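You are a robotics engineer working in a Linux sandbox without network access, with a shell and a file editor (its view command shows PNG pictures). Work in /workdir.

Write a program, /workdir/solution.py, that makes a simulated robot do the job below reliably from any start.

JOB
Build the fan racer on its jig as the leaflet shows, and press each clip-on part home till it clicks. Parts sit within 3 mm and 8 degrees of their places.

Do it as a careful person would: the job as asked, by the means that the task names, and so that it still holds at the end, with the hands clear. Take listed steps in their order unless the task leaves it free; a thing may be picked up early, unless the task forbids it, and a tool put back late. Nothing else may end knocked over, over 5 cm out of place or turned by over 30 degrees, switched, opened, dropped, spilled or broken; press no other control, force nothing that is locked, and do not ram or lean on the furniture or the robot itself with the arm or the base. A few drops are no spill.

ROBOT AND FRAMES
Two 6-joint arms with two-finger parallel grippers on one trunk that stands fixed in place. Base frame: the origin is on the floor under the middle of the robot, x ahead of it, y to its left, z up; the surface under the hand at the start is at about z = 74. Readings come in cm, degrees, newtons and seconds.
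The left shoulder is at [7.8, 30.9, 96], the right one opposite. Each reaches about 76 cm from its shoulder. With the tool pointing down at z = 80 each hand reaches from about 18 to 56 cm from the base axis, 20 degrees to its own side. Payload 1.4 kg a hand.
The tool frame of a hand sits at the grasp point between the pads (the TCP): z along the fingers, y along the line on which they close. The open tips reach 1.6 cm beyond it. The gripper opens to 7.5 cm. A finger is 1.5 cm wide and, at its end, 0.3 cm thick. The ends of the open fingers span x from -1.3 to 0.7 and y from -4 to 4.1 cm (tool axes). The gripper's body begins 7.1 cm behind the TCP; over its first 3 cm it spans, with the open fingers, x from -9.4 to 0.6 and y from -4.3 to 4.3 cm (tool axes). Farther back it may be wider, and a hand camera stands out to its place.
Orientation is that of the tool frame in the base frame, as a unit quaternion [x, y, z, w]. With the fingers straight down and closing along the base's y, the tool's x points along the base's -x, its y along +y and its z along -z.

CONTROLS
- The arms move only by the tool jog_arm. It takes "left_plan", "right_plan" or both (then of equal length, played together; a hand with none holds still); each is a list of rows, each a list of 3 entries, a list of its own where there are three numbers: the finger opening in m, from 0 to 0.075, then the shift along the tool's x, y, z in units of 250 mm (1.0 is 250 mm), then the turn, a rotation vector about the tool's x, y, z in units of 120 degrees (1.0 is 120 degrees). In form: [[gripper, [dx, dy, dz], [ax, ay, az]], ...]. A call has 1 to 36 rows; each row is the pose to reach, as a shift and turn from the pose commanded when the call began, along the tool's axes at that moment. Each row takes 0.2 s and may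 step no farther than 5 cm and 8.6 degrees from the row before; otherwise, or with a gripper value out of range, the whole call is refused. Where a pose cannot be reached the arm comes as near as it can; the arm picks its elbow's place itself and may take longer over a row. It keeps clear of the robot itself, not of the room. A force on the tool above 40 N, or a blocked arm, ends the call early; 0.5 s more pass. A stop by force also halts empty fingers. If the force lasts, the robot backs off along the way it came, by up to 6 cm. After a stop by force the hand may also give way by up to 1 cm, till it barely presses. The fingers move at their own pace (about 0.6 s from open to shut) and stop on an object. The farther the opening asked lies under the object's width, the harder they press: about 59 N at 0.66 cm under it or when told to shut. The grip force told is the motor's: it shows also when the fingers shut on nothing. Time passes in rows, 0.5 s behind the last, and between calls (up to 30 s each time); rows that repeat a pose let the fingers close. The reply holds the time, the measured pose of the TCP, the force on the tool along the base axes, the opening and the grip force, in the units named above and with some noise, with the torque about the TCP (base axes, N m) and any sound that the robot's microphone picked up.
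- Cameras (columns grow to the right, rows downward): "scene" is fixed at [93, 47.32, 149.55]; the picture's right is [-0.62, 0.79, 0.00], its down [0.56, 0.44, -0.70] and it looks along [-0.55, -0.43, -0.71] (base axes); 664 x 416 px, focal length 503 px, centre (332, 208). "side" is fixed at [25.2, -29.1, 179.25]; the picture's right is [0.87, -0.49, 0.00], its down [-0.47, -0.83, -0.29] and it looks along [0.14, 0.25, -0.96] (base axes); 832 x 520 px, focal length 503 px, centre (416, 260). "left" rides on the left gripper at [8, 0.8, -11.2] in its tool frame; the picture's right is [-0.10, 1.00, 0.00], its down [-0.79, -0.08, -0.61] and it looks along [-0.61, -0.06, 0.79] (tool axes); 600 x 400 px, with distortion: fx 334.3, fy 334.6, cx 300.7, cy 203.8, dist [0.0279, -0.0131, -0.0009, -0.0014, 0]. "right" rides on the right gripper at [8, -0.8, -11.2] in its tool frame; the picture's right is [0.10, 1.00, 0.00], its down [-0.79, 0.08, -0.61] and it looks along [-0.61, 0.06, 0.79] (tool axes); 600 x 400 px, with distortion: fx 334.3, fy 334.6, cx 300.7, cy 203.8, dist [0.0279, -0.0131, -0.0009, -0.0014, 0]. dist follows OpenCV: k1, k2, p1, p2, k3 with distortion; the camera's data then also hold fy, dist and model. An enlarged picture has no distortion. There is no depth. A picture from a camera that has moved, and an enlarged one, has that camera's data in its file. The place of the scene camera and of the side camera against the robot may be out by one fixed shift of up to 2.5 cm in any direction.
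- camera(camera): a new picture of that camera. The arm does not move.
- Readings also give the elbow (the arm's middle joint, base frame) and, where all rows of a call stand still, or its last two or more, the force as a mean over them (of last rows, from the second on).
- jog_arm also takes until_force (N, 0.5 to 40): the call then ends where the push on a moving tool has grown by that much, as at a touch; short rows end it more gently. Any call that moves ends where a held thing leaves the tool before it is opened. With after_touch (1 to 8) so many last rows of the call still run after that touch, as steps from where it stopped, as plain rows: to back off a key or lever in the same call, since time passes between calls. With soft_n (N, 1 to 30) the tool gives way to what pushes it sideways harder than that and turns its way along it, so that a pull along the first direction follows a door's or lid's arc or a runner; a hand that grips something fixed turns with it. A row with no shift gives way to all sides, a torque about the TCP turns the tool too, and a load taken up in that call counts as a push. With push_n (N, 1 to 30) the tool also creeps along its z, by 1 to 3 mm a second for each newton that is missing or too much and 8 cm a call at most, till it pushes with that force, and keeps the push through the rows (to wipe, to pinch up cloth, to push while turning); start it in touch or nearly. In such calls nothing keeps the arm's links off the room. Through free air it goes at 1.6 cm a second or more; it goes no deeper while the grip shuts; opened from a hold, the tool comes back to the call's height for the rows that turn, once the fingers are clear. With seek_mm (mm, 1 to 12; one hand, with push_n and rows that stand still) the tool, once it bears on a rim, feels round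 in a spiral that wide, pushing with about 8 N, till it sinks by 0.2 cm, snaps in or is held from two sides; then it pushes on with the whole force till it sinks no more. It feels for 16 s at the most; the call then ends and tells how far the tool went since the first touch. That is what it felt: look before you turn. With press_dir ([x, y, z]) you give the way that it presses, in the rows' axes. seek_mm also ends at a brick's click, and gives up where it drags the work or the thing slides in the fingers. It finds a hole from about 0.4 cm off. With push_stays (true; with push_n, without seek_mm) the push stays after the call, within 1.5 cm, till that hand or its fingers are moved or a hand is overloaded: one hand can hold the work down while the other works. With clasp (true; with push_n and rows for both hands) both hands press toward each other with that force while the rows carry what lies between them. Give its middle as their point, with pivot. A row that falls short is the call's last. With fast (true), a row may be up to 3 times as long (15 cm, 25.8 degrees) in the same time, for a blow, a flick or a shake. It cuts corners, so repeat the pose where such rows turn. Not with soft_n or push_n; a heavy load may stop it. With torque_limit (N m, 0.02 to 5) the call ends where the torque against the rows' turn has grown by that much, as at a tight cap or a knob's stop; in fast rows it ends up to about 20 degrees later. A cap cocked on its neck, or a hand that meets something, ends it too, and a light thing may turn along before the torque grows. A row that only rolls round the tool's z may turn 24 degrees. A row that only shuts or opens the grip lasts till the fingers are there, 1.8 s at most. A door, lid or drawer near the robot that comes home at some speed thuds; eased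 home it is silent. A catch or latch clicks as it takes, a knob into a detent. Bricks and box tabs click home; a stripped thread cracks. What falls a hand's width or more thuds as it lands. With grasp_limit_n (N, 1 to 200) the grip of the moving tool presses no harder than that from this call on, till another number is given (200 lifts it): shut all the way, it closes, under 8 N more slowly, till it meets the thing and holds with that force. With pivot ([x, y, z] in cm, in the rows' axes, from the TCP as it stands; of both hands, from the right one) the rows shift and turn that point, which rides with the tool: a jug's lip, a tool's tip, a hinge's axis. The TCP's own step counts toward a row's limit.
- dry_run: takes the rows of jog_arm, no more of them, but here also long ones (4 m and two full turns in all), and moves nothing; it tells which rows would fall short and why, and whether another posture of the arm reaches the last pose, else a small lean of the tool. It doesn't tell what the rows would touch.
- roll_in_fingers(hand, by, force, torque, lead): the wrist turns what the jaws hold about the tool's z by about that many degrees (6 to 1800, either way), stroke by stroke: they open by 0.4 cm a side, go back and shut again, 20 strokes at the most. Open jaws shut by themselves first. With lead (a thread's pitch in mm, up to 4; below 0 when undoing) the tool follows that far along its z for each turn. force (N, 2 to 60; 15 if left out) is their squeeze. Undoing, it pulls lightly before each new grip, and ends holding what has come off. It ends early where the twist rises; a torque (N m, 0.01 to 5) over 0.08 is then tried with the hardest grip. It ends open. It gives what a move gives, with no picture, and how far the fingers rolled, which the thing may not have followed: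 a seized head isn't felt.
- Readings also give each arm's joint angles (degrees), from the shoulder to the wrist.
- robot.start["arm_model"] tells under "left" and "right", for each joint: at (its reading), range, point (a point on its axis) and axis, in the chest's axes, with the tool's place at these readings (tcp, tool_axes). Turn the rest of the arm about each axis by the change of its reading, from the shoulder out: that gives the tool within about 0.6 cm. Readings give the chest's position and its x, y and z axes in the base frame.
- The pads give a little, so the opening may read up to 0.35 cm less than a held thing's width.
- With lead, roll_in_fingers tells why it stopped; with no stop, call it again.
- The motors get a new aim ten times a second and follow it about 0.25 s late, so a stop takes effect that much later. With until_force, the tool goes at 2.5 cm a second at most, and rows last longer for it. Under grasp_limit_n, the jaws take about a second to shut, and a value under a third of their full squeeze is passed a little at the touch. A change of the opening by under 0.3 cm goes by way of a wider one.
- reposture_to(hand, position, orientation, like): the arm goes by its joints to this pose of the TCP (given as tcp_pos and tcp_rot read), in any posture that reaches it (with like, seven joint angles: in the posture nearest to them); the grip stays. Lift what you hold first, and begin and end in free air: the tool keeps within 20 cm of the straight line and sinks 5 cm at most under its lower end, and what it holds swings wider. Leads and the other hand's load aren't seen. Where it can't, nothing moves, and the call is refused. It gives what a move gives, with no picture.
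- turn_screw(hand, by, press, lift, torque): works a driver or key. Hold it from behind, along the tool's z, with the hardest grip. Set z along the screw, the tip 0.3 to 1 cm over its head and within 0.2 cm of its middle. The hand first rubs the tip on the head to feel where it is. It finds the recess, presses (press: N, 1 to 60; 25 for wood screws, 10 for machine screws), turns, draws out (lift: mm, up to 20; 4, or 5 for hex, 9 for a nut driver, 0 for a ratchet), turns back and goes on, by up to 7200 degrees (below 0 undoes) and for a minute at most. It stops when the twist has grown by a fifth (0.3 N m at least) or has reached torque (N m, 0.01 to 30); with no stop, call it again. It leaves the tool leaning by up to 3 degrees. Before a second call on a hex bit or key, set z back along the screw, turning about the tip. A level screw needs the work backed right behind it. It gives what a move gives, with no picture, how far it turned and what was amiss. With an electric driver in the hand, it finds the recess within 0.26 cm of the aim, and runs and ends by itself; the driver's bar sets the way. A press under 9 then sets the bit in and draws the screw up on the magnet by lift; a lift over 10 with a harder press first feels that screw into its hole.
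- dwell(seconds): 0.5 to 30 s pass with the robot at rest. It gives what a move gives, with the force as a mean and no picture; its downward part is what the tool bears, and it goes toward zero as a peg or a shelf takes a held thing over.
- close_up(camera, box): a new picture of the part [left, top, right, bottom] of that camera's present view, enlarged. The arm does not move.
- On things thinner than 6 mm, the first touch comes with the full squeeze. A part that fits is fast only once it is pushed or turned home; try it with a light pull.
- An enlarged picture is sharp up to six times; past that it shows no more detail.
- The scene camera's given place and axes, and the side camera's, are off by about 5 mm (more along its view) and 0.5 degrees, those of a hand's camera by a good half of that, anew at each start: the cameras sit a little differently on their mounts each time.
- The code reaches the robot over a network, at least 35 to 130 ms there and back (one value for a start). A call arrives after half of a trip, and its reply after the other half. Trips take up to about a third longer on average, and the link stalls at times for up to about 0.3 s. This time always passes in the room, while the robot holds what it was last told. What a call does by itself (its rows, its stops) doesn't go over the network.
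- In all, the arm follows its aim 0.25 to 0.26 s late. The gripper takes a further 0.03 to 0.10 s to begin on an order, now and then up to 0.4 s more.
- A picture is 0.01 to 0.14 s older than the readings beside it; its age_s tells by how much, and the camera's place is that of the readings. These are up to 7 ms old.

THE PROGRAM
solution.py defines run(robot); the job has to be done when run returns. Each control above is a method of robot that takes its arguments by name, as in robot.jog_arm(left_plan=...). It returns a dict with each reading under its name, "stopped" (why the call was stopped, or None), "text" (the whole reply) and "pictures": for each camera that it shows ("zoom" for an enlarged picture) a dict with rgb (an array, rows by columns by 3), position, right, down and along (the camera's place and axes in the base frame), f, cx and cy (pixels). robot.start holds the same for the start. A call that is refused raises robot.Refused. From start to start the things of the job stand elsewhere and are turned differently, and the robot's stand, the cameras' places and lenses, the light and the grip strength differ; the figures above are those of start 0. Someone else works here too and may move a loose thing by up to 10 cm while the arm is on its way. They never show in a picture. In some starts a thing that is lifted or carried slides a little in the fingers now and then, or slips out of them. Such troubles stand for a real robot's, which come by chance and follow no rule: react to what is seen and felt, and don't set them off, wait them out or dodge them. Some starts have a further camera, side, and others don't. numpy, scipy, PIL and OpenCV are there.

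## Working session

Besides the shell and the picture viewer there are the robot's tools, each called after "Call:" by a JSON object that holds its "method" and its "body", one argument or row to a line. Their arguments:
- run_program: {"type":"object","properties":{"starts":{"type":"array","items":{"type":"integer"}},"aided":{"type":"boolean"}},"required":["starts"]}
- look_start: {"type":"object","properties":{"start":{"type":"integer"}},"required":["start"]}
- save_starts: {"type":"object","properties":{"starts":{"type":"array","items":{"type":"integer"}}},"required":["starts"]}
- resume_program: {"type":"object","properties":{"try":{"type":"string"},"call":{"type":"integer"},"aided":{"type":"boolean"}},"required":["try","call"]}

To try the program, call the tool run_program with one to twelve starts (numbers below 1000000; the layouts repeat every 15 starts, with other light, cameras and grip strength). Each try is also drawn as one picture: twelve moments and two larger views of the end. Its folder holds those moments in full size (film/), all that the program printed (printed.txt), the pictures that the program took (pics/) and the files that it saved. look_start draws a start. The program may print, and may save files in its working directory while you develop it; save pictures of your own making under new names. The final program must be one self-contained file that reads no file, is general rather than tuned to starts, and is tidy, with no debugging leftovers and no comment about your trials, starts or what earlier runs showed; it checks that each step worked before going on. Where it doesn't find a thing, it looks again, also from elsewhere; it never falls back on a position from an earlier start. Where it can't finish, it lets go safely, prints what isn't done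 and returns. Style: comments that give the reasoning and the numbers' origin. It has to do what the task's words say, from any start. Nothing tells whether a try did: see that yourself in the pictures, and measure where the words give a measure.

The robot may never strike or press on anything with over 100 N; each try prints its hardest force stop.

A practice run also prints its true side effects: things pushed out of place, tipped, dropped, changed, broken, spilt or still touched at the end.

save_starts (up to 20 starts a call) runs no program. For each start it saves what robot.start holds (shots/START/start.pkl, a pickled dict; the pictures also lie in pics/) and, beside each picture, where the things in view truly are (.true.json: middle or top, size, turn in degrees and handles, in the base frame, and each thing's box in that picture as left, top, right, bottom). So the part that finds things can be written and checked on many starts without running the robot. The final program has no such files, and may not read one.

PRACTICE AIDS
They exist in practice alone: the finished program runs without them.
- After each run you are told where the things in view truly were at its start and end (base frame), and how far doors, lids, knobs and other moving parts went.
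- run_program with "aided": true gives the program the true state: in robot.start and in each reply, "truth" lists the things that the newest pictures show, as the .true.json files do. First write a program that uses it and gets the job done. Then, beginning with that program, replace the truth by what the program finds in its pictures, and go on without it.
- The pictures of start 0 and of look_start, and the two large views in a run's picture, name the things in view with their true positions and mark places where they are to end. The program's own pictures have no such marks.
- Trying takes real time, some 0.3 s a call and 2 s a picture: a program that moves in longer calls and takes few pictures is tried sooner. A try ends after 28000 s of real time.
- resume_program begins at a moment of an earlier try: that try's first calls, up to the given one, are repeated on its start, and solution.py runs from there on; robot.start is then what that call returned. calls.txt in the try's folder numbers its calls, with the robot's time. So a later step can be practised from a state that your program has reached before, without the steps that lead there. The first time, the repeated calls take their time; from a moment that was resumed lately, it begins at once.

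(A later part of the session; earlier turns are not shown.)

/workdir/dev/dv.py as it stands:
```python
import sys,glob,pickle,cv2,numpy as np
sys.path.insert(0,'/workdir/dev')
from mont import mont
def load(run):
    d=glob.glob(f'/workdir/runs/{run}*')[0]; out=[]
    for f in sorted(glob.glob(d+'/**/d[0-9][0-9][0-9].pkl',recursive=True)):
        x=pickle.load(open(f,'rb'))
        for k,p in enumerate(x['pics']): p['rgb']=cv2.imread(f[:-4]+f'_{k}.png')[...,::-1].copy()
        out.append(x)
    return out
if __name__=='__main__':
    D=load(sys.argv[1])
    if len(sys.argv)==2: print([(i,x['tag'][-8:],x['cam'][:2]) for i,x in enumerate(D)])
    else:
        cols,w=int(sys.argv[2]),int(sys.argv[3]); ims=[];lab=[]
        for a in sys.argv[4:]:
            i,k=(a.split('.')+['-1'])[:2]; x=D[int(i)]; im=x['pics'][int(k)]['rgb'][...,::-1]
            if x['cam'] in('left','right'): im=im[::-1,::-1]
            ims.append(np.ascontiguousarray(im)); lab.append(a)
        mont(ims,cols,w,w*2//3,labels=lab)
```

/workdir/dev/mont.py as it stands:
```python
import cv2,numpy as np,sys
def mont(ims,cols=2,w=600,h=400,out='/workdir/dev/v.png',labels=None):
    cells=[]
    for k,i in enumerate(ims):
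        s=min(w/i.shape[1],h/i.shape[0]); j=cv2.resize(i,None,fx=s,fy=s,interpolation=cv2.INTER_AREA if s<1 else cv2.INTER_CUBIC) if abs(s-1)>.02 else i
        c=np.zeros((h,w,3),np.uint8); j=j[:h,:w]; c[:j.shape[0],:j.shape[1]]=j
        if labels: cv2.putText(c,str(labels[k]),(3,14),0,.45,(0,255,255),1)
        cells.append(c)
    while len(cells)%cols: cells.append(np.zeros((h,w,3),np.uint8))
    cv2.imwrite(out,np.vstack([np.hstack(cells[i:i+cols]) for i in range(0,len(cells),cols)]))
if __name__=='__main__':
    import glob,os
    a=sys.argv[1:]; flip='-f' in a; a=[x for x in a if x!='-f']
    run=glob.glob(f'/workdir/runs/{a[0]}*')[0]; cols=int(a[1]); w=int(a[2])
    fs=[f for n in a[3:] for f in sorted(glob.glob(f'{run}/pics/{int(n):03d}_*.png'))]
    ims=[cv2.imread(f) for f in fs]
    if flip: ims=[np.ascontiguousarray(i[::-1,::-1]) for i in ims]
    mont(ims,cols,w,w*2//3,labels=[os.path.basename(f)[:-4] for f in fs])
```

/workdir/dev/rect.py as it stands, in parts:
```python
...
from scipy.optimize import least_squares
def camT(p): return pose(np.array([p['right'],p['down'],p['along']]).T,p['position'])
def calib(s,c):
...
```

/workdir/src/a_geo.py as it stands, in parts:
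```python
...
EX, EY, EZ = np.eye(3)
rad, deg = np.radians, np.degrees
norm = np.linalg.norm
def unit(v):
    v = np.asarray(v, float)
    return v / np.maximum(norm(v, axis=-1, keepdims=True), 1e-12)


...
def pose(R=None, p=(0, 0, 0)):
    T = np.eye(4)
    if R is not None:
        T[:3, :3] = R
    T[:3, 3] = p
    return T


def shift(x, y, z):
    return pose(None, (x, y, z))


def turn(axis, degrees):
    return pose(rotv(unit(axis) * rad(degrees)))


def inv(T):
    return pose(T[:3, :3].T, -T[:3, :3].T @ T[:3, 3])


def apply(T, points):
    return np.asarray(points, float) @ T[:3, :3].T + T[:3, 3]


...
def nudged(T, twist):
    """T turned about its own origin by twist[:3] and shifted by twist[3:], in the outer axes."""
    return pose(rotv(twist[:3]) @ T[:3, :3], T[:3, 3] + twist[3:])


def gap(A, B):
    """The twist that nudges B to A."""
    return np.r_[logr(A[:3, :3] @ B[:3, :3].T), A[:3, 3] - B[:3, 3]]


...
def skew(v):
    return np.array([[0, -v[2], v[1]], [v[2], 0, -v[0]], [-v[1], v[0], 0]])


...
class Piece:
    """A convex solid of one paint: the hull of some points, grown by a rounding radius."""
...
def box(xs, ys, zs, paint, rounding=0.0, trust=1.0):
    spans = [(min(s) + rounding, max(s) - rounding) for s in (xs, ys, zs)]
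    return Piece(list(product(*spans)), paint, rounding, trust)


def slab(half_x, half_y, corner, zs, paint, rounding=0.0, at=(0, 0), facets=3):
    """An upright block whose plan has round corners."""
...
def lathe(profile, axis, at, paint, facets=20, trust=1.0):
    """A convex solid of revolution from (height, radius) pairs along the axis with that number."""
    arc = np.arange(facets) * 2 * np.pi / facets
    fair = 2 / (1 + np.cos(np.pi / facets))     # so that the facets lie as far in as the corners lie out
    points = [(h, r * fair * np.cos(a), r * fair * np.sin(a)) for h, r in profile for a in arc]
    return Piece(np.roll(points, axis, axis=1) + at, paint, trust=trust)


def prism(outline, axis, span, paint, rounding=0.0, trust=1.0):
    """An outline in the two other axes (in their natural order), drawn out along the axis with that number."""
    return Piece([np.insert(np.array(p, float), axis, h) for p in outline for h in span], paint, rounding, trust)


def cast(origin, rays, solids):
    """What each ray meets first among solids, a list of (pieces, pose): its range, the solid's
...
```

```bash
cd /workdir; cat > src/c_fit.py <<'EOF'

# ---------------------------------------------------------------------------------------------
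# Measuring: the edges of the models are fitted to the edges in the pictures.
# ---------------------------------------------------------------------------------------------
class Node:
    """An unknown pose, with what is believed about it before any picture is looked at."""

    def __init__(self, T, cm=None, degrees=None, spread=None):
        self.T, self.prior = T.copy(), T.copy()
        self.free = cm is not None or spread is not None
        if cm is not None:
            spread = np.diag(np.r_[rad(np.ones(3) * degrees), np.ones(3) * cm] ** 2)
        self.spread = spread if self.free else np.zeros((6, 6))
        self.firmness = np.linalg.inv(spread) if self.free else None


class Thing:
    """A model at a pose. Only things with a weight have their edges measured; all of them hide others."""

    def __init__(self, pieces, node, weight=1.0, lines=None):
        self.pieces, self.weight, self.lines = pieces, weight, lines
        self.node = node if isinstance(node, Node) else Node(node)


def camera_pose(picture):
    u, _, v = np.linalg.svd(np.array([picture["right"], picture["down"], picture["along"]], float).T)
    return pose(u @ v, picture["position"])


def tones(rgb):
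    """Two hues and the brightness as logarithms, so that light and colour cast only add to them."""
    r, g, b = np.moveaxis(np.log(np.asarray(rgb, np.float32) + 8), -1, 0)
    return np.stack([r - g, b - g, (r + g + b) / 3], -1)


class View:
    """A picture without distortion, the node of its camera, and the fingers that stand in its way."""

    def __init__(self, picture, eye, tint=(0, 0), hand=None):
        rgb = np.ascontiguousarray(picture["rgb"][..., :3])
        self.f, self.centre = float(picture["f"]), np.array([picture["cx"], picture["cy"]], float)
        if picture.get("dist") is not None:
            K = np.array([[self.f, 0, self.centre[0] - 0.5], [0, self.f, self.centre[1] - 0.5], [0, 0, 1]])
            raw = K.copy()
            raw[1, 1] = picture.get("fy", self.f)
            rgb = cv2.undistort(rgb, raw, np.array(picture["dist"], float), None, K)
        self.rgb = cv2.GaussianBlur(rgb.astype(np.float32), (0, 0), 0.7)
        self.size = np.array(rgb.shape[1::-1])
        self.eye, self.tint, self.hand = eye, np.r_[tint, 0], hand

    def pixels(self, points):
        inside = apply(inv(self.eye.T), points)
        return inside[..., :2] / np.maximum(inside[..., 2:], 1e-3) * self.f + self.centre

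    def rays(self, pixels):
        flat = (np.asarray(pixels, float) - self.centre) / self.f
        return unit(np.concatenate([flat, np.ones(flat.shape[:-1] + (1,))], -1)) @ self.eye.T[:3, :3].T

    def on_level(self, pixels, z):
        rays, origin = self.rays(pixels), self.eye.T[:3, 3]
        return origin + rays * (z - origin[2]) / np.minimum(rays[..., 2:], -1e-3)

    def holds(self, pixels, margin=0):
        return ((pixels > margin) & (pixels < self.size - margin)).all(-1)

    def colours(self, pixels):
        where = np.asarray(pixels - 0.5, np.float32).reshape(len(pixels), -1, 2)
        found = cv2.remap(self.rgb, where, None, cv2.INTER_LINEAR, borderMode=cv2.BORDER_REPLICATE)
        return found.reshape(pixels.shape[:-1] + (3,))

    def solids(self, things):
        found = [(t.pieces, t.node.T) for t in things]
        return found + [(self.hand[0], self.eye.T @ self.hand[1])] if self.hand else found


def model_edges(thing, origin):
    """The outlines and creases of a thing as seen from origin: their ends, the way out of the
    solid, whether each is an outline, its rounding and how far it is trusted."""
    T, found = thing.node.T, []
    o = (origin - T[:3, 3]) @ T[:3, :3]
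    for piece in thing.pieces:
        if not piece.trust:
            continue
        a, b = piece.normals[piece.sides[:, 0]], piece.normals[piece.sides[:, 1]]
        to = o - piece.ends[:, 0]
        front_a, front_b = (a * to).sum(1) > 0, (b * to).sum(1) > 0
        outline = front_a != front_b
        keep = outline | (front_a & front_b & ((a * b).sum(1) < 0.8))     # a crease bends by over 37 degrees
        ends, outline, mean = piece.ends[keep], outline[keep], unit(a + b)[keep]
        across = unit(np.cross(ends[:, 1] - ends[:, 0], to[keep]))
        across *= np.where((across * mean).sum(1) < 0, -1, 1)[:, None]
        ends = ends + piece.rounding * np.where(outline[:, None], across, mean)[:, None]
        found.append(np.c_[ends.reshape(-1, 6), across, outline,
                           np.full((len(ends), 2), (piece.rounding, piece.trust))])
    found = np.vstack(found) if found else np.zeros((0, 12))
    return apply(T, found[:, :6].reshape(-1, 2, 3)), found[:, 6:9] @ T[:3, :3].T, found[:, 9] > 0, *found[:, 10:].T


def spaced(view, ends, spacing):
    """Points about spacing pixels apart on those parts of some segments that lie in the view, and
    the segment of each."""
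    inside = apply(inv(view.eye.T), ends)
    low, high = np.zeros(len(ends)), np.ones(len(ends))
    (left, top), (right, bottom) = (4 - view.centre) / view.f, (view.size - 4 - view.centre) / view.f
    for wall in ((1, 0, -left), (-1, 0, right), (0, 1, -top), (0, -1, bottom)):
        a, b = (inside @ wall).T
        cut = a / np.where(np.abs(a - b) < 1e-9, 1e-9, a - b)
        low, high = np.where(a < 0, np.maximum(low, cut), low), np.where(b < 0, np.minimum(high, cut), high)
        high[(a < 0) & (b < 0)] = -1
    cuts = np.c_[low, np.maximum(low, high)]
    tips = inside[:, :1] + cuts[..., None] * (inside[:, 1:] - inside[:, :1])
    depth = np.maximum(tips[..., 2], 1e-3)
    length = norm(np.diff(tips[..., :2] / depth[..., None], axis=1)[:, 0], axis=1) * view.f
    golden = np.arange(len(ends)) * 0.618 % 1      # short segments take turns at getting a point
    counts = np.where(high > low, np.minimum(length / spacing + golden, 40), 0).astype(int)
    which = np.repeat(np.arange(len(ends)), counts)
    s = (np.arange(len(which)) - np.repeat(np.cumsum(counts) - counts, counts) + 0.5) / counts[which]
    s = s * depth[which, 0] / (s * depth[which, 0] + (1 - s) * depth[which, 1])     # evenly in the picture
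    s = cuts[which, 0] + s * (cuts[which, 1] - cuts[which, 0])
    return ends[which, 0] + s[:, None] * (ends[which, 1] - ends[which, 0]), which


class Marks:
    """Points on the visible edges (or printed lines) of one thing in one view, and where they are found."""

    def __init__(self, view, things, thing, spacing, printed=False):
        self.view, self.thing, self.printed = view, thing, printed
        origin, T = view.eye.T[:3, 3], thing.node.T
        if printed:
            ends = apply(T, thing.lines)
            out, outline = np.cross(ends[:, 1] - ends[:, 0], EZ), np.zeros(len(ends), bool)
            rounding, trust = np.zeros(len(ends)), np.ones(len(ends))
        else:
            ends, out, outline, rounding, trust = model_edges(thing, origin)
        points, which = spaced(view, ends, spacing)
        self.count = len(points)
        if not self.count:
            return
        far = norm(points - origin, axis=1)
        pixels = view.pixels(points)
        along = unit(view.pixels(points + 0.01 * unit(ends[which, 1] - ends[which, 0])) - pixels)
        across = along[:, ::-1] * (1, -1)
        across *= np.where(((view.pixels(points + 0.01 * unit(out[which])) - pixels) * across).sum(1) < 0, -1, 1)[:, None]
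        # A ray to each side tells whether the edge is in sight and which colours meet there.
        side = (1.5 + 0.5 * rounding[which] * view.f / far)[:, None] * across
        side = side * 4 if printed else side
        solids, me = view.solids(things), things.index(thing)
        hits = cast(origin, view.rays(np.vstack([pixels - side, pixels + side])), solids)
        reach, who, paint, normal = (h.reshape(2, self.count, *h.shape[1:]) for h in hits)
        slack = 0.25 + 8 * norm(side, axis=1) * far / view.f
        keep = (who[0] == me) & (np.abs(reach[0] - far) < slack) & (reach[1] > far - slack)
        keep &= (who[1] == me) | (outline[which] & (reach[1] > far - 0.3))
        keep &= (paint[1] != HIDDEN) & (paint[0] != HIDDEN)
        if printed:
            keep &= (paint == MAT).all(0)
        else:
            keep &= (paint[0] != paint[1]) | ((normal[0] * normal[1]).sum(1) < 0.85)
        self.count = int(keep.sum())
        self.points, self.across = apply(inv(T), points[keep]), across[keep]
        self.paint, self.lit = paint[:, keep], normal[:, keep, 2]
        self.scale = view.f / far[keep]
        # The points of one edge err together, so a long edge counts for less than their number.
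        crowd = np.bincount(which[keep], minlength=1)[which[keep]] * spacing / self.scale
        self.trust = trust[which[keep]] * thing.weight * spacing / self.scale / np.sqrt(0.3 * np.maximum(crowd, 0.3))
        self.trust = np.minimum(self.trust, thing.weight) * np.where(self.paint[0] == self.paint[1], 0.4, 1)

    def search(self, reach):
        """Finds the likeliest edge within reach pixels across each point."""
        view = self.view
        self.pixels = view.pixels(apply(self.thing.node.T, self.points))
        steps = np.arange(-reach - 4, reach + 5)
        grid = self.pixels[:, None] + steps[:, None] * self.across[:, None]
        along = (self.across[:, ::-1] * (1, -1))[:, None]
        rgb = sum(view.colours(grid + k * along) for k in (-2, 0, 2)) / 3
        tone = tones(rgb) - view.tint
        at = lambda a, k: a[:, 3 + k:len(steps) - 3 + k]
        if self.printed:
            light = tone[..., 2]
            strength = at(light, 0) - (at(light, -3) + at(light, 3)) / 2
            ridge = at(light, 0) - np.maximum(at(light, -3), at(light, 3))
            hue = ((at(tone, 3) + at(tone, -3))[..., :2] / 2 - TONES[MAT, :2]) / 0.2
            score = np.clip(ridge / 0.06, 0, 1) * np.exp(-0.5 * (hue ** 2).sum(-1))
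        else:
            inner, outer = (at(tone, -2) + at(tone, -3)) / 2, (at(tone, 2) + at(tone, 3)) / 2
            strength = norm(at(rgb, 1) - at(rgb, -1), axis=-1) / (at(rgb, 0).mean(-1) + 25) ** 0.5
            want, play = TONES[self.paint][:, :, None], PLAY[self.paint][:, :, None]
            same = (self.paint[0] == self.paint[1])[:, None, None]
            step = want[0] - want[1] + 0.4 * (self.lit[0] - self.lit[1])[:, None, None] * EZ
            miss = ((inner - outer - step) / (np.hypot(*play) * np.where(same, (1, 1, 0.7), 1))) ** 2
            for seen, k in ((inner, 0), (outer, 1)):
                miss[..., :2] += 0.5 * ((seen - want[k])[..., :2] / np.hypot(play[k][..., :2], 0.08)) ** 2
            score = strength ** 2 / (strength ** 2 + 0.6) / (1 + miss.sum(-1) / 6) ** 3
        before, here, after = strength[:, :-2], strength[:, 1:-1], strength[:, 2:]
        score = score[:, 1:-1] * ((here >= before) & (here > after)) * view.holds(grid[:, 4:-4], 3)
        best = (score / (1 + (steps[4:-4] / reach) ** 2)).argmax(1)
        before, here, after, self.score = (a[np.arange(self.count), best] for a in (before, here, after, score))
        self.offset = steps[4:-4][best] + 0.5 * (after - before) / np.maximum(2 * here - before - after, 1e-6)
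        self.score = np.minimum(self.score / 0.5, 1)

    def errors(self):
        """How far the found edges lie from the model's (pixels), and how that changes as a point moves."""
        view, points = self.view, apply(self.thing.node.T, self.points)
        inside = apply(inv(view.eye.T), points)
        error = self.offset - ((view.pixels(points) - self.pixels) * self.across).sum(1)
        slope = np.c_[self.across, -(self.across * inside[:, :2]).sum(1) / inside[:, 2]] * view.f / inside[:, 2:]
        return error, slope @ view.eye.T[:3, :3].T, points

    def noise(self):
        """An edge is found to about half a pixel, and the models are right to about 0.15 mm."""
        return np.hypot(0.45, 0.015 * self.scale)


class Tie:
    """The belief that one node (a held part) keeps the pose relative in the frame of another (a camera)."""

    def __init__(self, carrier, rider, relative, spread):
        self.carrier, self.rider, self.relative, self.firmness = carrier, rider, relative, np.linalg.inv(spread)

    def terms(self):
        R, arm = self.carrier.T[:3, :3], self.rider.T[:3, 3] - self.carrier.T[:3, 3]
        by_rider = np.kron(np.eye(2), R.T)
        by_carrier = -by_rider @ np.block([[np.eye(3), np.zeros((3, 3))], [-skew(arm), np.eye(3)]])
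        return gap(inv(self.carrier.T) @ self.rider.T, self.relative), by_carrier, by_rider


class Fit:
    """Fits all free nodes of some views and things at once, searching ever closer (reaches, in cm at
    the thing) to where the last round left the edges."""

    def __init__(self, views, things, reaches=(0.5, 0.25, 0.12, 0.06), tie=None, spacing=7):
        nodes = [v.eye for v in views] + [t.node for t in things] + ([tie.carrier, tie.rider] if tie else [])
        self.nodes = [n for n in dict.fromkeys(nodes) if n.free]
        self.tie = tie
        for reach in reaches:
            self.marks = []
            for view, thing in product(views, things):
                if thing.weight and (view.eye.free or thing.node.free or not self.nodes):
                    sparse = spacing if thing.node.free else 2 * spacing
                    self.marks.append(Marks(view, things, thing, sparse))
                    if thing.lines is not None and reach < 1.6:     # farther off, one line passes for the next
                        self.marks.append(Marks(view, things, thing, sparse, printed=True))
            self.marks = [m for m in self.marks if m.count]
            for m in self.marks:
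                m.reach = int(np.clip(reach * np.median(m.scale), 3, 60))
                m.search(m.reach)
            for narrowing in (1, 0.5, 0.25, 0.15):
                self.improve(narrowing)

    def span(self, node):
        k = 6 * self.nodes.index(node)
        return slice(k, k + 6)

    def improve(self, narrowing):
        """One Gauss-Newton step, in which edges that are far off count for little."""
        n = 6 * len(self.nodes)
        H, g = np.zeros((n, n)), np.zeros(n)
        for node in self.nodes:
            H[self.span(node), self.span(node)] += node.firmness
            g[self.span(node)] += node.firmness @ gap(node.prior, node.T)
        for m in self.marks:
            error, slope, points = m.errors()
            noise = m.noise()
            m.agreed = m.score / (1 + (error / np.maximum(2.5 * noise, narrowing * m.reach)) ** 2) ** 2
            J = np.zeros((m.count, n))
            for node, sign in ((m.thing.node, 1), (m.view.eye, -1)):
                if node.free:
                    J[:, self.span(node)] += sign * np.c_[np.cross(points - node.T[:3, 3], slope), slope]
            weighted = J.T * (m.agreed * m.trust / noise ** 2)
            H, g = H + weighted @ J, g + weighted @ error
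        if self.tie:
            error, J = self.tie_terms()
            H, g = H + J.T @ self.tie.firmness @ J, g - J.T @ self.tie.firmness @ error
        self.spread = np.linalg.inv(H)
        step = self.spread @ g
        for node in self.nodes:
            node.T = nudged(node.T, step[self.span(node)])
            node.spread = self.spread[self.span(node), self.span(node)]

    def tie_terms(self):
        error, by_carrier, by_rider = self.tie.terms()
        J = np.zeros((6, 6 * len(self.nodes)))
        for node, by in ((self.tie.carrier, by_carrier), (self.tie.rider, by_rider)):
            if node.free:
                J[:, self.span(node)] = by
        return error, J

    def support(self, thing=None, view=None, printed=False):
        """The share of the expected edges that was found in its place, and how many were expected."""
        chosen = [m for m in self.marks
                  if thing in (None, m.thing) and view in (None, m.view) and m.printed == printed]
        total = sum(m.trust.sum() for m in chosen)
        return sum((m.agreed * m.trust).sum() for m in chosen) / max(total, 1e-6), sum(m.count for m in chosen)
EOF
cat > src/b_models.py <<'EOF'

# ---------------------------------------------------------------------------------------------
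# Models
# ---------------------------------------------------------------------------------------------
# Paint: its usual colour in the pictures, and how much its two hues and its brightness vary.
PAINTS = dict(
    MAT=((58, 84, 64), (0.09, 0.08, 0.45)), WOOD=((165, 132, 88), (0.10, 0.12, 0.5)),
    BOARD=((115, 78, 42), (0.15, 0.15, 0.6)), WHITE=((170, 166, 155), (0.07, 0.08, 0.45)),
    LABEL=((190, 175, 140), (0.07, 0.09, 0.4)), COPPER=((150, 78, 42), (0.2, 0.2, 0.5)),
    BRASS=((125, 100, 45), (0.15, 0.3, 0.6)), BLACK=((36, 36, 36), (0.09, 0.09, 0.6)),
    BLUE=((36, 70, 125), (0.25, 0.16, 0.5)), ORANGE=((165, 72, 26), (0.2, 0.22, 0.5)),
    RED=((150, 30, 28), (0.3, 0.15, 0.5)), YELLOW=((195, 148, 28), (0.12, 0.4, 0.45)),
    PINK=((205, 110, 122), (0.17, 0.1, 0.45)), STEEL=((115, 115, 110), (0.16, 0.14, 0.8)),
    CHROME=((65, 80, 66), (0.25, 0.25, 0.8)), PRINT=((70, 95, 130), (0.45, 0.35, 0.8)),
    HIDDEN=((40, 40, 40), (0.1, 0.1, 0.6)), ROOM=((110, 105, 98), (0.3, 0.3, 0.9)))
(MAT, WOOD, BOARD, WHITE, LABEL, COPPER, BRASS, BLACK, BLUE, ORANGE, RED, YELLOW, PINK, STEEL, CHROME, PRINT,
 HIDDEN, ROOM) = range(len(PAINTS))
_logs = np.log(np.array([colour for colour, _ in PAINTS.values()], float) + 8)
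TONES = np.c_[_logs[:, 0] - _logs[:, 1], _logs[:, 2] - _logs[:, 1], _logs.mean(1)]
PLAY = np.array([play for _, play in PAINTS.values()])
EOF
cat > dev/pm.py <<'EOF'
# parametric models (dev)
P=dict(h=1.1,cx=4.5,pl=13.5,pw=2.5,pt=.5,pc=.6,jl=14.1,jw=2.45,e0=13.55,e1=13.95,ew=1.7,et=-.2,s0=2.55,s1=3.05,st=-.1,sa=-3.6,sb=8.0,sl=.9,
 pr=.23,ph=.45,pr2=.11,ph2=.7,bx=-12.5,by=.9,a1=-9.,a2=2.3,kd=1.,sx=-4.6,sy=1.9,jx=-.6,jy=.7,y1=4.6,y2=6.8,gx=10.2,gy=1.9,f1=11.6,f2=12.7,
 cy0=1.95,cy1=2.45,c0=.2,c1=.7,c2=.55,ch=1.15,cv=.7,cb=.4,w1=-7.1,w2=-2.1,wt=.25,wh=.65,wy=1.4,wl=.65,wv=.4,wtt=.1,t0=-1.9,t1=4.3,ty=.7,tw=.17,
 mx=16.,my=37.,l0=-15.6,l1=-13.4,ly=7.5,r0=4.9,r1=12.6,ra=21.0,rb=23.6,rc=29.6,rd=32.2,rw=.2,rh=.25)
def peg(p,x,y,paint=WHITE,z=0):
    return lathe([(z,p['pr']),(z+p['ph'],p['pr']),(z+p['ph2'],p['pr2'])],2,(x,y,0),paint,12)
def chassis(p):
    L=[slab(p['pl'],p['pw'],p['pc'],(-p['pt'],0),WHITE,.04),box((-p['jl'],p['jl']),(-p['jw'],p['jw']),(-p['h'],-p['pt']),BOARD,trust=.4)]
    for s in (-1,1):
        L.append(box((s*p['e0'],s*p['e1']),(-p['ew'],p['ew']),(-p['pt'],p['et']),BOARD,.03,trust=.5))
        for x in (p['sa'],p['sb']): L.append(box((x-p['sl'],x+p['sl']),(s*p['s0'],s*p['s1']),(-p['h'],p['st']),BOARD,.03,trust=.5))
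        L+=[peg(p,p['bx'],s*p['by']),peg(p,p['sx'],s*p['sy']),peg(p,p['jx'],s*p['jy'],BRASS),peg(p,p['gx'],s*p['gy'])]
        L.append(box((p['t0'],p['t1']),(s*p['ty']-p['tw'],s*p['ty']+p['tw']),(-.1,.005),COPPER))
        for a in (p['a1'],p['a2']):
            L.append(peg(p,a+s*p['kd'],0))
            L.append(box((a-p['c0'],a+p['c0']),(s*p['cy0'],s*p['cy1']),(0,p['cb']),WHITE))
            for t in (-1,1):
                L.append(prism([(a+t*u,z) for u,z in((p['c0'],0),(p['c1'],0),(p['c1'],p['ch']),(p['c2'],p['ch']),(p['c0'],p['cv']))],1,(s*p['cy0'],s*p['cy1']),WHITE))
        w=p['w1'] if s<0 else p['w2']
        L.append(prism([(w+s*u,z) for u,z in((0,0),(p['wt'],0),(p['wt'],p['wh']),(p['wt']-p['wtt'],p['wh']),(0,p['wv']))],1,(-p['wy'],p['wy']),WHITE))
        for t in (-1,1):
            L.append(prism([(t*(p['wy']+u),z) for u,z in((0,0),(p['wt'],0),(p['wt'],p['wh']),(p['wt']-p['wtt'],p['wh']),(0,p['wv']))],0,(w+s*p['wt'],w-s*p['wl']),WHITE))
    L+=[peg(p,p[k],0) for k in('y1','y2','f1','f2')]
    return L
def mat(p):
    L=[box((-p['mx'],p['mx']),(-p['my'],p['my']),(-.03,0),MAT),box((-p['mx'],p['mx']),(-p['my'],p['my']),(-1.2,-.03),BOARD,trust=0),
       box((p['l0'],p['l1']),(-p['ly'],p['ly']),(-.02,.005),LABEL),box((-19,70),(-75,60),(-3,-1.2),WOOD,trust=0)]
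    L+=[box((p['r0'],p['r1']),(p[k]-p['rw'],p[k]+p['rw']),(0,p['rh']),BOARD,trust=.5) for k in('ra','rb','rc','rd')]
    return L
GRID=np.array([[(x,-36,0),(x,36,0)] for x in range(-15,16,5)]+[[(-15,y,0),(15,y,0)] for y in range(-35,36,5)],float)
def fingers(w):
    L=[]
    for s in(-1,1):
        prof=[(1.6,-.6,.3),(-1.1,-3.4,.75)]
        L.append(Piece([(x,s*(w/2+y),z) for z,xb,t in prof for x in(xb,.65) for y in(0,t)],HIDDEN,.12,0))
        prof=[(-1.1,-3.4,.75),(-6.,-8.5,2.9),(-7.5,-9.4,2.9)]
        L.append(Piece([(x,s*(w/2+y),z) for z,xb,t in prof for x in(xb,.65) for y in(0,t)],HIDDEN,.12,0))
    L.append(box((-9.4,.7),(-4.8,4.8),(-11,-6.9),HIDDEN,trust=0))
    return L
EOF
cat > dev/lib.py <<'EOF'
import sys,pickle,json,glob
sys.path.insert(0,'/workdir/dev')
for f in ('src/a_geo.py','src/b_models.py','src/c_fit.py','dev/pm.py'): exec(open('/workdir/'+f).read())
from dv import load
from mont import mont
np.set_printoptions(suppress=True,precision=3,linewidth=170)
def meas(r,side): return pose(Rotation.from_quat(r[side+'_tcp_rot']).as_matrix(),r[side+'_tcp_pos'])
def draw(view,fit,scale=1,flip=None,crop=None):
    im=np.clip(view.rgb[...,::-1],0,255).astype(np.uint8)
    if scale!=1: im=cv2.resize(im,None,fx=scale,fy=scale,interpolation=cv2.INTER_CUBIC)
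    im=np.ascontiguousarray(im)
    for m in fit.marks:
        if m.view is view:
            px=view.pixels(apply(m.thing.node.T,m.points))*scale
            for p,a in zip(px,m.agreed):
                c=(0,255,0) if a>.4 else (0,255,255) if a>.1 else (0,0,255)
                cv2.circle(im,tuple(np.round((p-.5)*8).astype(int)),5 if scale<1.5 else 8,c,-1,cv2.LINE_AA,3)
    if crop is not None:
        c=(np.array(crop)*scale).astype(int); im=im[max(0,c[1]):c[3],max(0,c[0]):c[2]]
    if (view.hand is not None) if flip is None else flip: im=np.ascontiguousarray(im[::-1,::-1])
    return im
def truths(s):
    seen={}
    for f in glob.glob(f'/workdir/shots/{s%15}/pics/*.true.json'):
        for t in json.load(open(f))['things']: seen[(t['name'],tuple(t['centre']))]=t
    return [t for k,t in sorted(seen.items())]
def matpose(s):
    g=[t for t in truths(s) if t['name']=='fan guard'][0]['centre']; return shift(g[0],g[1]+22,75.2)
def mkviews(x,cm=1.,degrees=4):
    cam=x['cam']; T=camera_pose(x['pics'][0]); eye=Node(T,cm,degrees); hand=None
    if cam in('left','right'): hand=(fingers(x['r'][cam+'_width']),inv(T)@meas(x['r'],cam))
    return [View(p,eye,hand=hand) for p in x['pics']]
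def carpose(M,p=P): return M@shift(p['cx'],0,p['h'])@turn(EZ,-90)
EOF
cat > dev/t1.py <<'EOF'
exec(open('/workdir/dev/lib.py').read())
D=load('005'); M=matpose(0)
th=[Thing(mat(P),M,lines=GRID),Thing(chassis(P),carpose(M))]
ims=[]
for i in (10,13,3,20,22,58):
    t=time.time(); V=mkviews(D[i]); 
    f=Fit(V[:1],th,(2.5,1.7,1,.5,.3) if i>19 else (1.2,1,.6,.3)); f=Fit(V,th,(.3,.15,.1))
    print(i,time.time()-t,f.support(),f.support(printed=True),deg(gap(V[0].eye.T,V[0].eye.prior)[:3]),gap(V[0].eye.T,V[0].eye.prior)[3:])
    ims.append(draw(V[-1],f))
mont(ims,2,780,500)
EOF
python3 dev/t1.py
```

```text
10 0.1166388988494873 (np.float64(0.1930848933024157), 237) (np.float64(0.5165592763814568), 230) [ 0.187 -0.094  0.042] [ 0.274 -0.431  0.404]
13 0.1669480800628662 (np.float64(0.32303783765725014), 532) (np.float64(0.5515562991073524), 305) [-0.275 -0.883 -0.323] [-1.436  0.597  0.31 ]
3 0.15021181106567383 (np.float64(0.2831252362088042), 490) (np.float64(0.3018964488067005), 172) [-0.78   0.379  0.337] [1.003 1.082 0.827]
20 0.1726818084716797 (np.float64(0.30514948325374086), 598) (np.float64(0.4249373395182816), 281) [ 2.32   0.423 -1.383] [-0.647  0.023 -0.691]
22 0.1912975311279297 (np.float64(0.2629325831917177), 706) (np.float64(0.23741190055563036), 272) [ 3.07   0.119 -0.621] [-0.374  0.667 -0.529]
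58 0.20039033889770508 (np.float64(0.08502677233880254), 870) (np.float64(0.07550837523597871), 253) [2.031 2.428 8.899] [ 0.191 -3.972 -0.036]
```

View /workdir/dev/v.png

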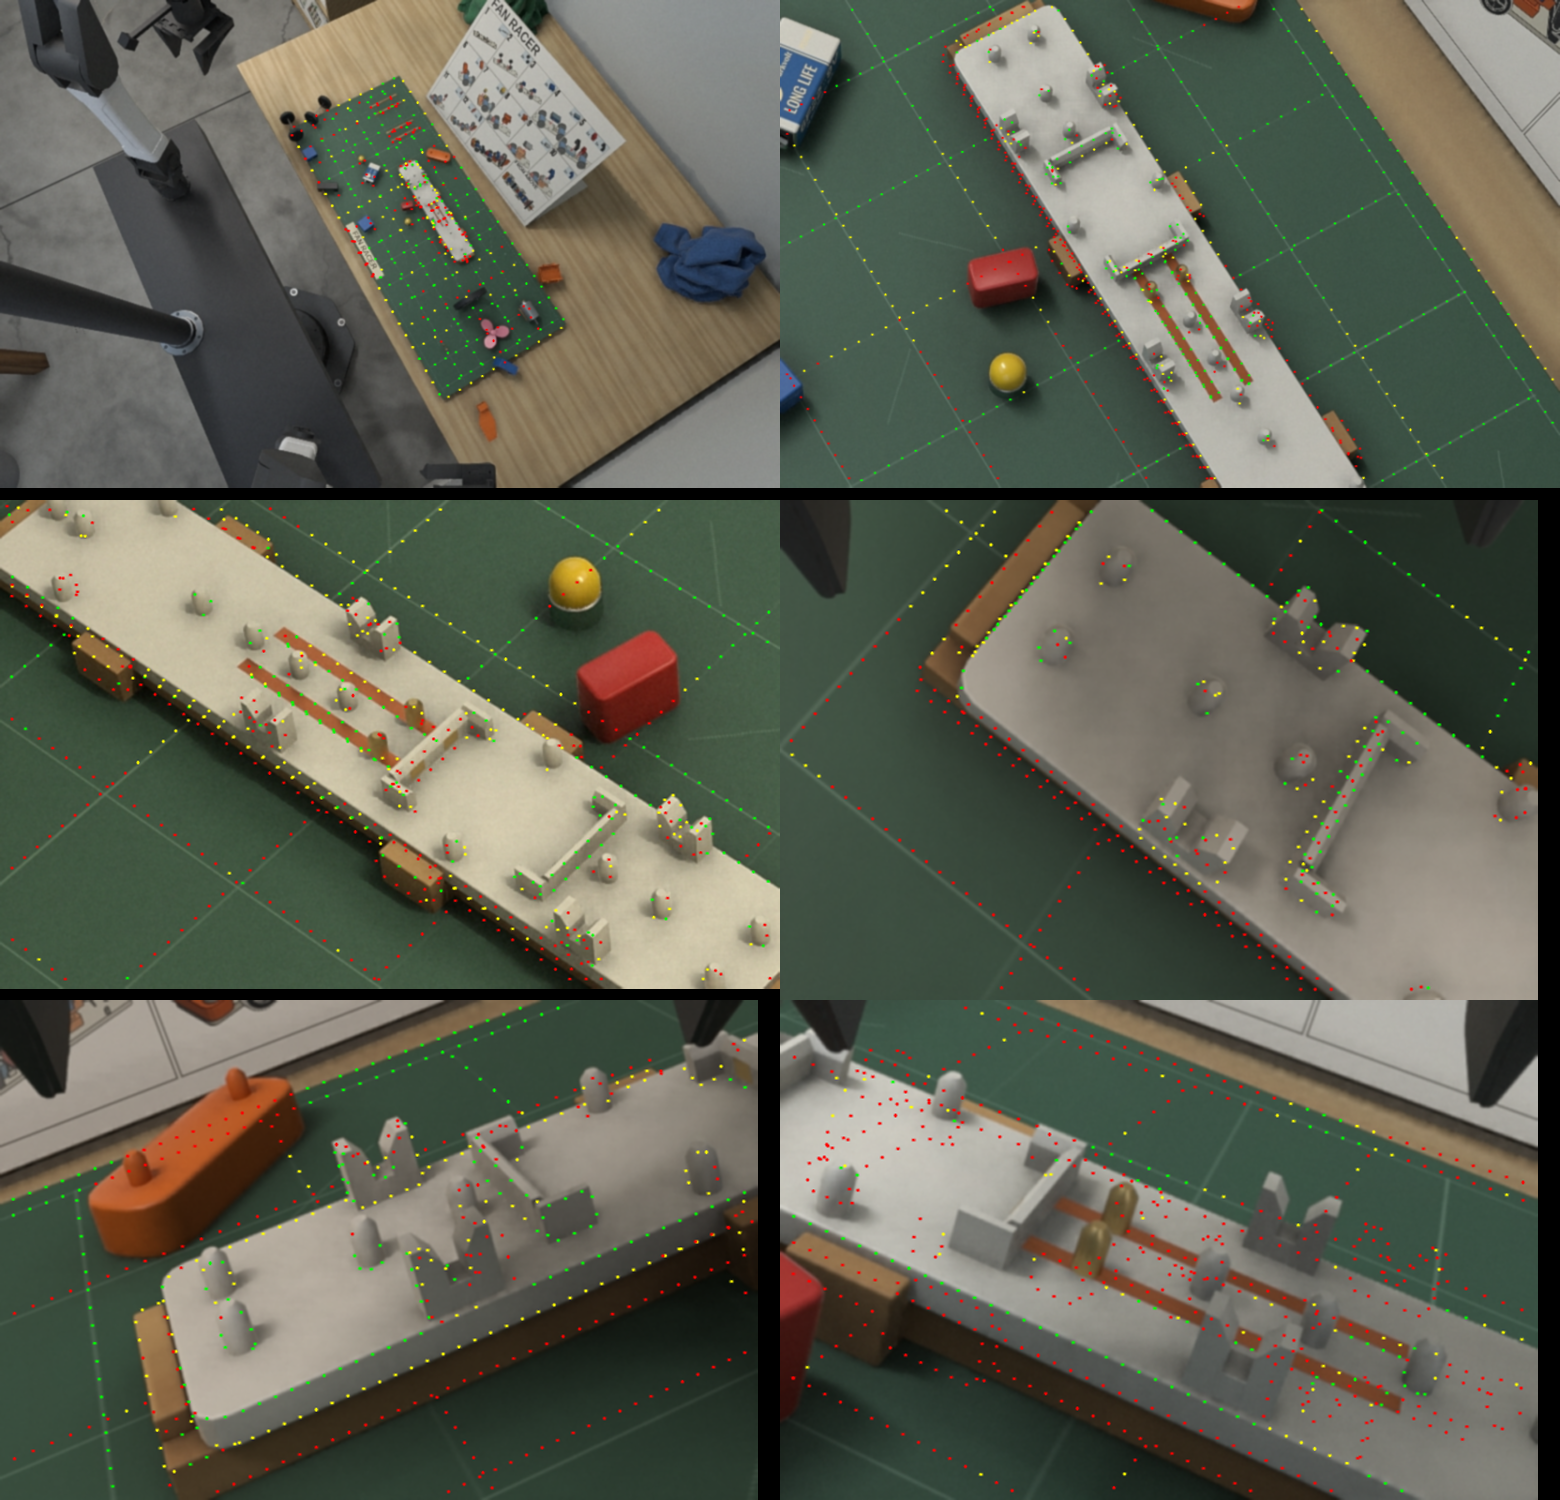

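```bash
cd /workdir; cat >> src/c_fit.py <<'EOF'


def mat_tint(rgb, tint=(0, 0)):
    """The colour cast of a picture: how far its commonest green lies from the mat's usual one."""
    hues = tones(rgb[::4, ::4, :3]).reshape(-1, 3)[:, :2] - TONES[MAT, :2]
    found = np.array(tint, float)
    for width in (0.15, 0.1, 0.07, 0.05, 0.05):
        weight = np.exp(-0.5 * ((hues - found) ** 2).sum(1) / width ** 2) * (hues[:, 0] < 0.24)
        found = weight @ hues / max(weight.sum(), 1e-6)
    return found if weight.mean() > 0.02 else np.array(tint, float)


def paint_odds(rgb, tint):
    """For each pixel, how likely each paint is."""
    tone = tones(rgb) - tint
    miss = (((tone[..., None, :] - TONES) / PLAY) ** 2).sum(-1)
    like = (1 + miss / 8) ** -5.5 / PLAY.prod(1)
    like[..., [HIDDEN, CHROME, PRINT]] = 0
    return like / like.sum(-1, keepdims=True)


def align_roughly(view, things, rng):
    """Moves a camera, within what is believed of it, to where the colours of its picture agree best with
    the things. The edge fit takes over from there."""
    eye, cell = view.eye, view.size[0] / 100
    columns, rows = np.meshgrid(*(np.arange(cell / 2, n, cell) for n in view.size))
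    rays = view.rays(np.c_[columns.ravel(), rows.ravel()])
    reach, who, paint, _ = cast(eye.T[:3, 3], rays, view.solids(things))
    painted = paint.reshape(rows.shape).astype(np.float32)
    hidden = cv2.dilate((painted == HIDDEN).astype(np.uint8), np.ones((3, 3))) > 0
    kernel = np.ones((9, 9))
    border = (cv2.dilate(painted, kernel) != cv2.erode(painted, kernel)) & ~hidden & (painted >= 0)
    chosen = rng.permutation(np.flatnonzero(border))[:1500]
    if len(chosen) < 50:
        return
    points, paint = eye.T[:3, 3] + rays[chosen] * reach[chosen, None], paint[chosen]
    weight = np.bincount(paint)[paint] ** -0.4      # small patches tell more than their size
    odds = paint_odds(cv2.resize(view.rgb, None, fx=2 / cell, fy=2 / cell, interpolation=cv2.INTER_AREA), view.tint)
    for alike in ([WOOD, BOARD, LABEL, BRASS], [WHITE, LABEL, STEEL], [BLACK, STEEL], [ORANGE, COPPER]):
        odds[..., alike] = np.maximum(odds[..., alike], 0.7 * odds[..., alike].sum(-1, keepdims=True))
    odds[..., [CHROME, PRINT]] = odds[..., [MAT, BLUE]]
    blind = cv2.resize(hidden.astype(np.uint8), odds.shape[1::-1], interpolation=cv2.INTER_NEAREST) > 0
    odds[blind] = 0.4
    mean, spread, firmness = np.zeros(6), 2 * eye.spread, np.linalg.inv(eye.spread)
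    for blur in (3, 2.5, 2, 1.5, 1, 1):
        soft = cv2.copyMakeBorder(cv2.GaussianBlur(odds.astype(np.float32), (0, 0), blur), 1, 1, 1, 1, cv2.BORDER_CONSTANT)
        soft[[0, -1]] = soft[:, [0, -1]] = 0.4
        twists = rng.multivariate_normal(mean, spread, 400)
        turns = Rotation.from_rotvec(twists[:, :3]).as_matrix() @ eye.T[:3, :3]
        inside = (points - eye.T[:3, 3] - twists[:, None, 3:]) @ turns
        at = (inside[..., :2] / np.maximum(inside[..., 2:], 1e-3) * view.f + view.centre) * 2 / cell + 1
        at = np.clip(at, 0, np.array(soft.shape[1::-1]) - 1).astype(int)
        score = soft[at[..., 1], at[..., 0], paint] @ weight / weight.sum()
        best = twists[np.argsort(0.001 * (twists @ firmness * twists).sum(1) - score)[:30]]
        mean, spread = best.mean(0), 1.3 * np.cov(best.T) + 0.003 * eye.spread
    eye.T = nudged(eye.T, mean)
EOF
cat >> dev/lib.py <<'EOF'
rng=np.random.default_rng(0)
def locate(V,th,fine=True):
    t=mat_tint(V[0].rgb)
    for v in V: v.tint=np.r_[t,0]
    align_roughly(V[0],th,rng); f=Fit(V[:1],th,(1.2,.7,.4,.25))
    if fine: f=Fit(V,th,(.25,.12,.08))
    return f
def shapefit(p,keys,scenes,build,reach,sig=.3,iters=1,p0=None,verbose=True):
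    """scenes: list of (views, things, roles) ; build(p)->dict role->pieces ; roles: dict thing->role"""
    p0=p0 or dict(p)
    for it in range(iters):
        B=build(p); eps=.002
        Bs=[build({**p,k:p[k]+eps}) for k in keys]
        n=len(keys); H=np.eye(n)/sig**2; g=np.array([p0[k]-p[k] for k in keys])/sig**2; sup=[]
        for V,things,roles in scenes:
            for t,r in roles.items(): t.pieces=B[r]
            f=Fit(V,things,(reach*1.5,reach),spacing=5); f.improve(.3); m6=6*len(f.nodes)
            A=np.zeros((m6+n,m6+n)); b=np.zeros(m6+n); A[:m6,:m6]=np.linalg.inv(f.spread)
            for m in f.marks:
                if m.thing not in roles or m.printed: continue
                err,slope,pts=m.errors(); o=m.view.eye.T[:3,3]
                J=np.zeros((m.count,m6+n))
                for node,sign in ((m.thing.node,1),(m.view.eye,-1)):
                    if node.free: J[:,f.span(node)]+=sign*np.c_[np.cross(pts-node.T[:3,3],slope),slope]
                def near(pieces,idx=None):
                    E=model_edges(Thing(pieces,m.thing.node),o)[0]
                    d=E[:,1]-E[:,0]; dd=(d*d).sum(1)
                    s=np.clip((pts@d.T-(E[:,0]*d).sum(1))/dd,0,1)
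                    D2=(pts**2).sum(1)[:,None]-2*pts@E[:,0].T+(E[:,0]**2).sum(1)-2*s*(pts@d.T-(E[:,0]*d).sum(1))+s*s*dd
                    j=D2.argmin(1); return E[j,0]+s[np.arange(len(j)),j][:,None]*d[j]
                base=B[roles[m.thing]]; c0=near(base)
                for k in range(n):
                    new=Bs[k][roles[m.thing]]
                    if all(a.ends.shape==b_.ends.shape and np.allclose(a.ends,b_.ends) and a.rounding==b_.rounding for a,b_ in zip(base,new)): continue
                    d=(near(new)-c0)/eps; d[norm(d,axis=1)>4]=0
                    J[:,m6+k]=(d*slope).sum(1)
                w=m.agreed*m.trust/m.noise()**2
                X=(J.T*w)@J; X[:m6,:m6]=0; A+=X; b[m6:]+=((J.T*w)@err)[m6:]
            K=A[m6:,:m6]@np.linalg.inv(A[:m6,:m6])
            H+=A[m6:,m6:]-K@A[:m6,m6:]; g+=b[m6:]
            sup.append(np.mean([f.support(t)[0] for t in roles]))
        C=np.linalg.inv(H); st=C@g
        for k,s in zip(keys,st): p[k]+=float(np.clip(1.3*s,-.15,.15))
        if verbose: print('support',np.round(np.mean(sup),3),'step',np.abs(st).max().round(3),flush=True)
    return dict(zip(keys,np.sqrt(np.diag(C)))),sup
EOF
cat > dev/t2.py <<'EOF'
exec(open('/workdir/dev/lib.py').read())
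P.update(h=1.3,pw=2.5)
def build(p):
    C=chassis(p); Tc=shift(p['cx'],0,p['h'])@turn(EZ,-90)
    for c in C:
        c.ends=apply(Tc,c.ends); c.corners=apply(Tc,c.corners); c.middle=apply(Tc,c.middle); c.normals=c.normals@Tc[:3,:3].T; c.levels=c.levels+c.normals@Tc[:3,3]
    return dict(mat=mat(p),car=C)
scenes=[]
for run,s,ids in (('005',0,[(0,1,2,3),(10,11,12,13),(20,),(21,),(22,),(23,),(24,),(25,),(56,),(57,),(58,),(53,),(55,),(45,),(36,)]),('006_start8',8,None)):
    D=load(run); M=matpose(s)
    if ids is None: ids=[(i,) for i,x in enumerate(D) if x['tag']=='chassis']
    for g in ids:
        B=build(P); th=[Thing(B['mat'],M,lines=GRID),Thing(B['car'],M)]
        V=mkviews(D[g[0]],1.,3 if len(g)==1 else .7)
        for i in g[1:]: V.append(View(D[i]['pics'][0],V[0].eye))
        f=locate(V,th); G=gap(V[0].eye.T,V[0].eye.prior)
        print(run,g,np.round(f.support()[0],2),np.round(f.support(printed=True)[0],2),deg(G[:3]),G[3:],V[0].tint)
        if f.support()[0]>.15: scenes.append((V,th,{th[0]:'mat',th[1]:'car'}))
p0=dict(P)
shapefit(P,['h','cx','pl','pw','pt','jw','jl','mx','my','a1','a2','w1','w2','ch','cy1'],scenes,build,.3,iters=4,p0=p0)
print({k:round(v,3) for k,v in P.items() if v!=p0[k]})
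for reach in (.2,.12,.07): sd,sup=shapefit(P,list(P),scenes,build,reach,iters=2,p0=p0)
print(' '.join(f'{k}={v:.3f}~{sd[k]:.2f}' for k,v in P.items())); print(np.round(sup,2))
json.dump(P,open('/workdir/dev/P.json','w'))
ims=[]
for k in (1,2,3,4,7,10):
    V,th,_=scenes[k]; f=Fit(V,th,(.07,),spacing=4); ims.append(draw(V[-1],f))
mont(ims,2,780,500)
EOF
time python3 dev/t2.py
```

```text
005 (0, 1, 2, 3) 0.22 0.58 [-0.544  0.12  -0.052] [0.533 0.008 0.534] [0.098 0.003 0.   ]
005 (10, 11, 12, 13) 0.26 0.63 [-0.041 -0.218 -0.075] [-0.066  0.043  0.589] [0.082 0.102 0.   ]
005 (20,) 0.24 0.63 [ 2.304  1.066 -1.232] [-0.385 -0.016 -0.537] [0.12  0.065 0.   ]
005 (21,) 0.24 0.41 [ 3.287  1.669 -0.419] [-0.053  0.027  0.133] [0.105 0.081 0.   ]
005 (22,) 0.31 0.31 [ 2.946  1.058 -0.785] [-0.234  0.736 -0.021] [0.078 0.051 0.   ]
005 (23,) 0.24 0.66 [ 4.328  0.07  -0.497] [-0.07  -0.433  0.424] [0.116 0.078 0.   ]
005 (24,) 0.27 0.49 [ 3.531  1.031 -0.55 ] [-0.227 -0.193  0.121] [0.101 0.08  0.   ]
005 (25,) 0.25 0.36 [ 3.401  0.692 -0.462] [-0.289  0.612  0.04 ] [0.078 0.052 0.   ]
005 (56,) 0.27 0.74 [-2.853  3.589 -0.357] [ 0.765 -0.306 -0.984] [0.057 0.102 0.   ]
005 (57,) 0.1 0.31 [-4.296  3.425 -0.466] [ 0.222  0.488 -0.176] [0.12  0.125 0.   ]
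005 (58,) 0.23 0.28 [-5.102  2.936 -1.178] [ 0.234 -0.985  0.174] [0.053 0.088 0.   ]
005 (53,) 0.23 0.62 [ 3.805  0.519 -1.215] [ 0.135 -0.249  0.526] [0.112 0.075 0.   ]
005 (55,) 0.22 0.5 [ 3.236  1.242 -1.074] [-0.042 -0.094  0.278] [0.087 0.069 0.   ]
005 (45,) 0.23 0.37 [ 3.345  0.163 -1.135] [-0.293  0.803 -0.36 ] [0.085 0.055 0.   ]
005 (36,) 0.23 0.57 [ 3.319  0.244 -1.012] [-0.039  0.853 -0.498] [0.079 0.057 0.   ]
006_start8 (12,) 0.27 0.6 [-1.418 -0.671  2.499] [-1.116 -0.351  0.328] [ 0.155 -0.051  0.   ]
006_start8 (13,) 0.15 0.58 [-1.891 -0.867  1.371] [-0.042 -0.121  0.918] [ 0.214 -0.022  0.   ]
006_start8 (14,) 0.21 0.37 [-2.569 -0.587  1.386] [-0.95  -0.724  0.337] [ 0.159 -0.043  0.   ]
006_start8 (15,) 0.27 0.63 [-1.796 -1.052  2.24 ] [-1.406 -0.211  0.044] [ 0.155 -0.045  0.   ]
006_start8 (16,) 0.16 0.59 [-1.858 -1.188  1.205] [-0.108 -0.135  0.889] [ 0.217 -0.013  0.   ]
006_start8 (17,) 0.24 0.26 [-3.056 -0.423  0.57 ] [-1.346 -0.601  0.644] [ 0.156 -0.041  0.   ]
support 0.278 step 0.066
support 0.288 step 0.026
support 0.291 step 0.039
support 0.295 step 0.037
{'h': 1.399, 'cx': 4.52, 'pl': 13.441, 'pw': 2.418, 'pt': 0.593, 'jl': 14.04, 'jw': 2.382, 'a1': -8.982, 'a2': 2.138, 'cy1': 2.351, 'ch': 1.185, 'w1': -7.049, 'w2': -2.012, 'mx': 15.965, 'my': 36.922}
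support 0.285 step 0.151
support 0.343 step 0.099
support 0.361 step 0.052
support 0.379 step 0.041
support 0.388 step 0.046
support 0.394 step 0.013
h=1.404~0.00 cx=4.519~0.00 pl=13.424~0.01 pw=2.415~0.00 pt=0.584~0.00 pc=0.533~0.02 jl=14.003~0.01 jw=2.393~0.01 e0=13.446~0.01 e1=14.023~0.01 ew=1.615~0.01 et=-0.173~0.01 s0=2.443~0.01 s1=3.004~0.00 st=-0.167~0.01 sa=-3.724~0.01 sb=7.774~0.01 sl=0.904~0.00 pr=0.246~0.00 ph=0.633~0.01 pr2=0.123~0.00 ph2=0.801~0.00 bx=-12.419~0.01 by=0.901~0.01 a1=-9.018~0.00 a2=1.978~0.00 kd=0.900~0.00 sx=-4.525~0.00 sy=1.932~0.00 jx=-0.722~0.00 jy=0.699~0.00 y1=4.580~0.01 y2=6.580~0.01 gx=9.977~0.01 gy=2.005~0.01 f1=11.486~0.01 f2=12.534~0.01 cy0=1.695~0.00 cy1=2.312~0.00 c0=0.178~0.00 c1=0.660~0.00 c2=0.429~0.00 ch=1.205~0.00 cv=0.842~0.01 cb=0.434~0.01 w1=-7.017~0.00 w2=-2.070~0.00 wt=0.315~0.00 wh=0.707~0.00 wy=1.350~0.00 wl=0.604~0.01 wv=0.469~0.02 wtt=0.177~0.00 t0=-2.055~0.01 t1=4.368~0.00 ty=0.699~0.00 tw=0.189~0.00 mx=15.950~0.00 my=36.887~0.03 l0=-15.538~0.01 l1=-13.547~0.01 ly=7.446~0.01 r0=4.742~0.04 r1=12.302~0.06 ra=21.212~0.02 rb=23.734~0.03 rc=29.741~0.04 rd=32.281~0.06 rw=0.214~0.01 rh=0.365~0.02
[0.36 0.35 0.39 0.37 0.42 0.5  0.38 0.49 0.54 0.41 0.45 0.4  0.32 0.34 0.46 0.31 0.44 0.23 0.35]
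real	2m41.273s
user	4m54.457s
sys	0m0.585s
```

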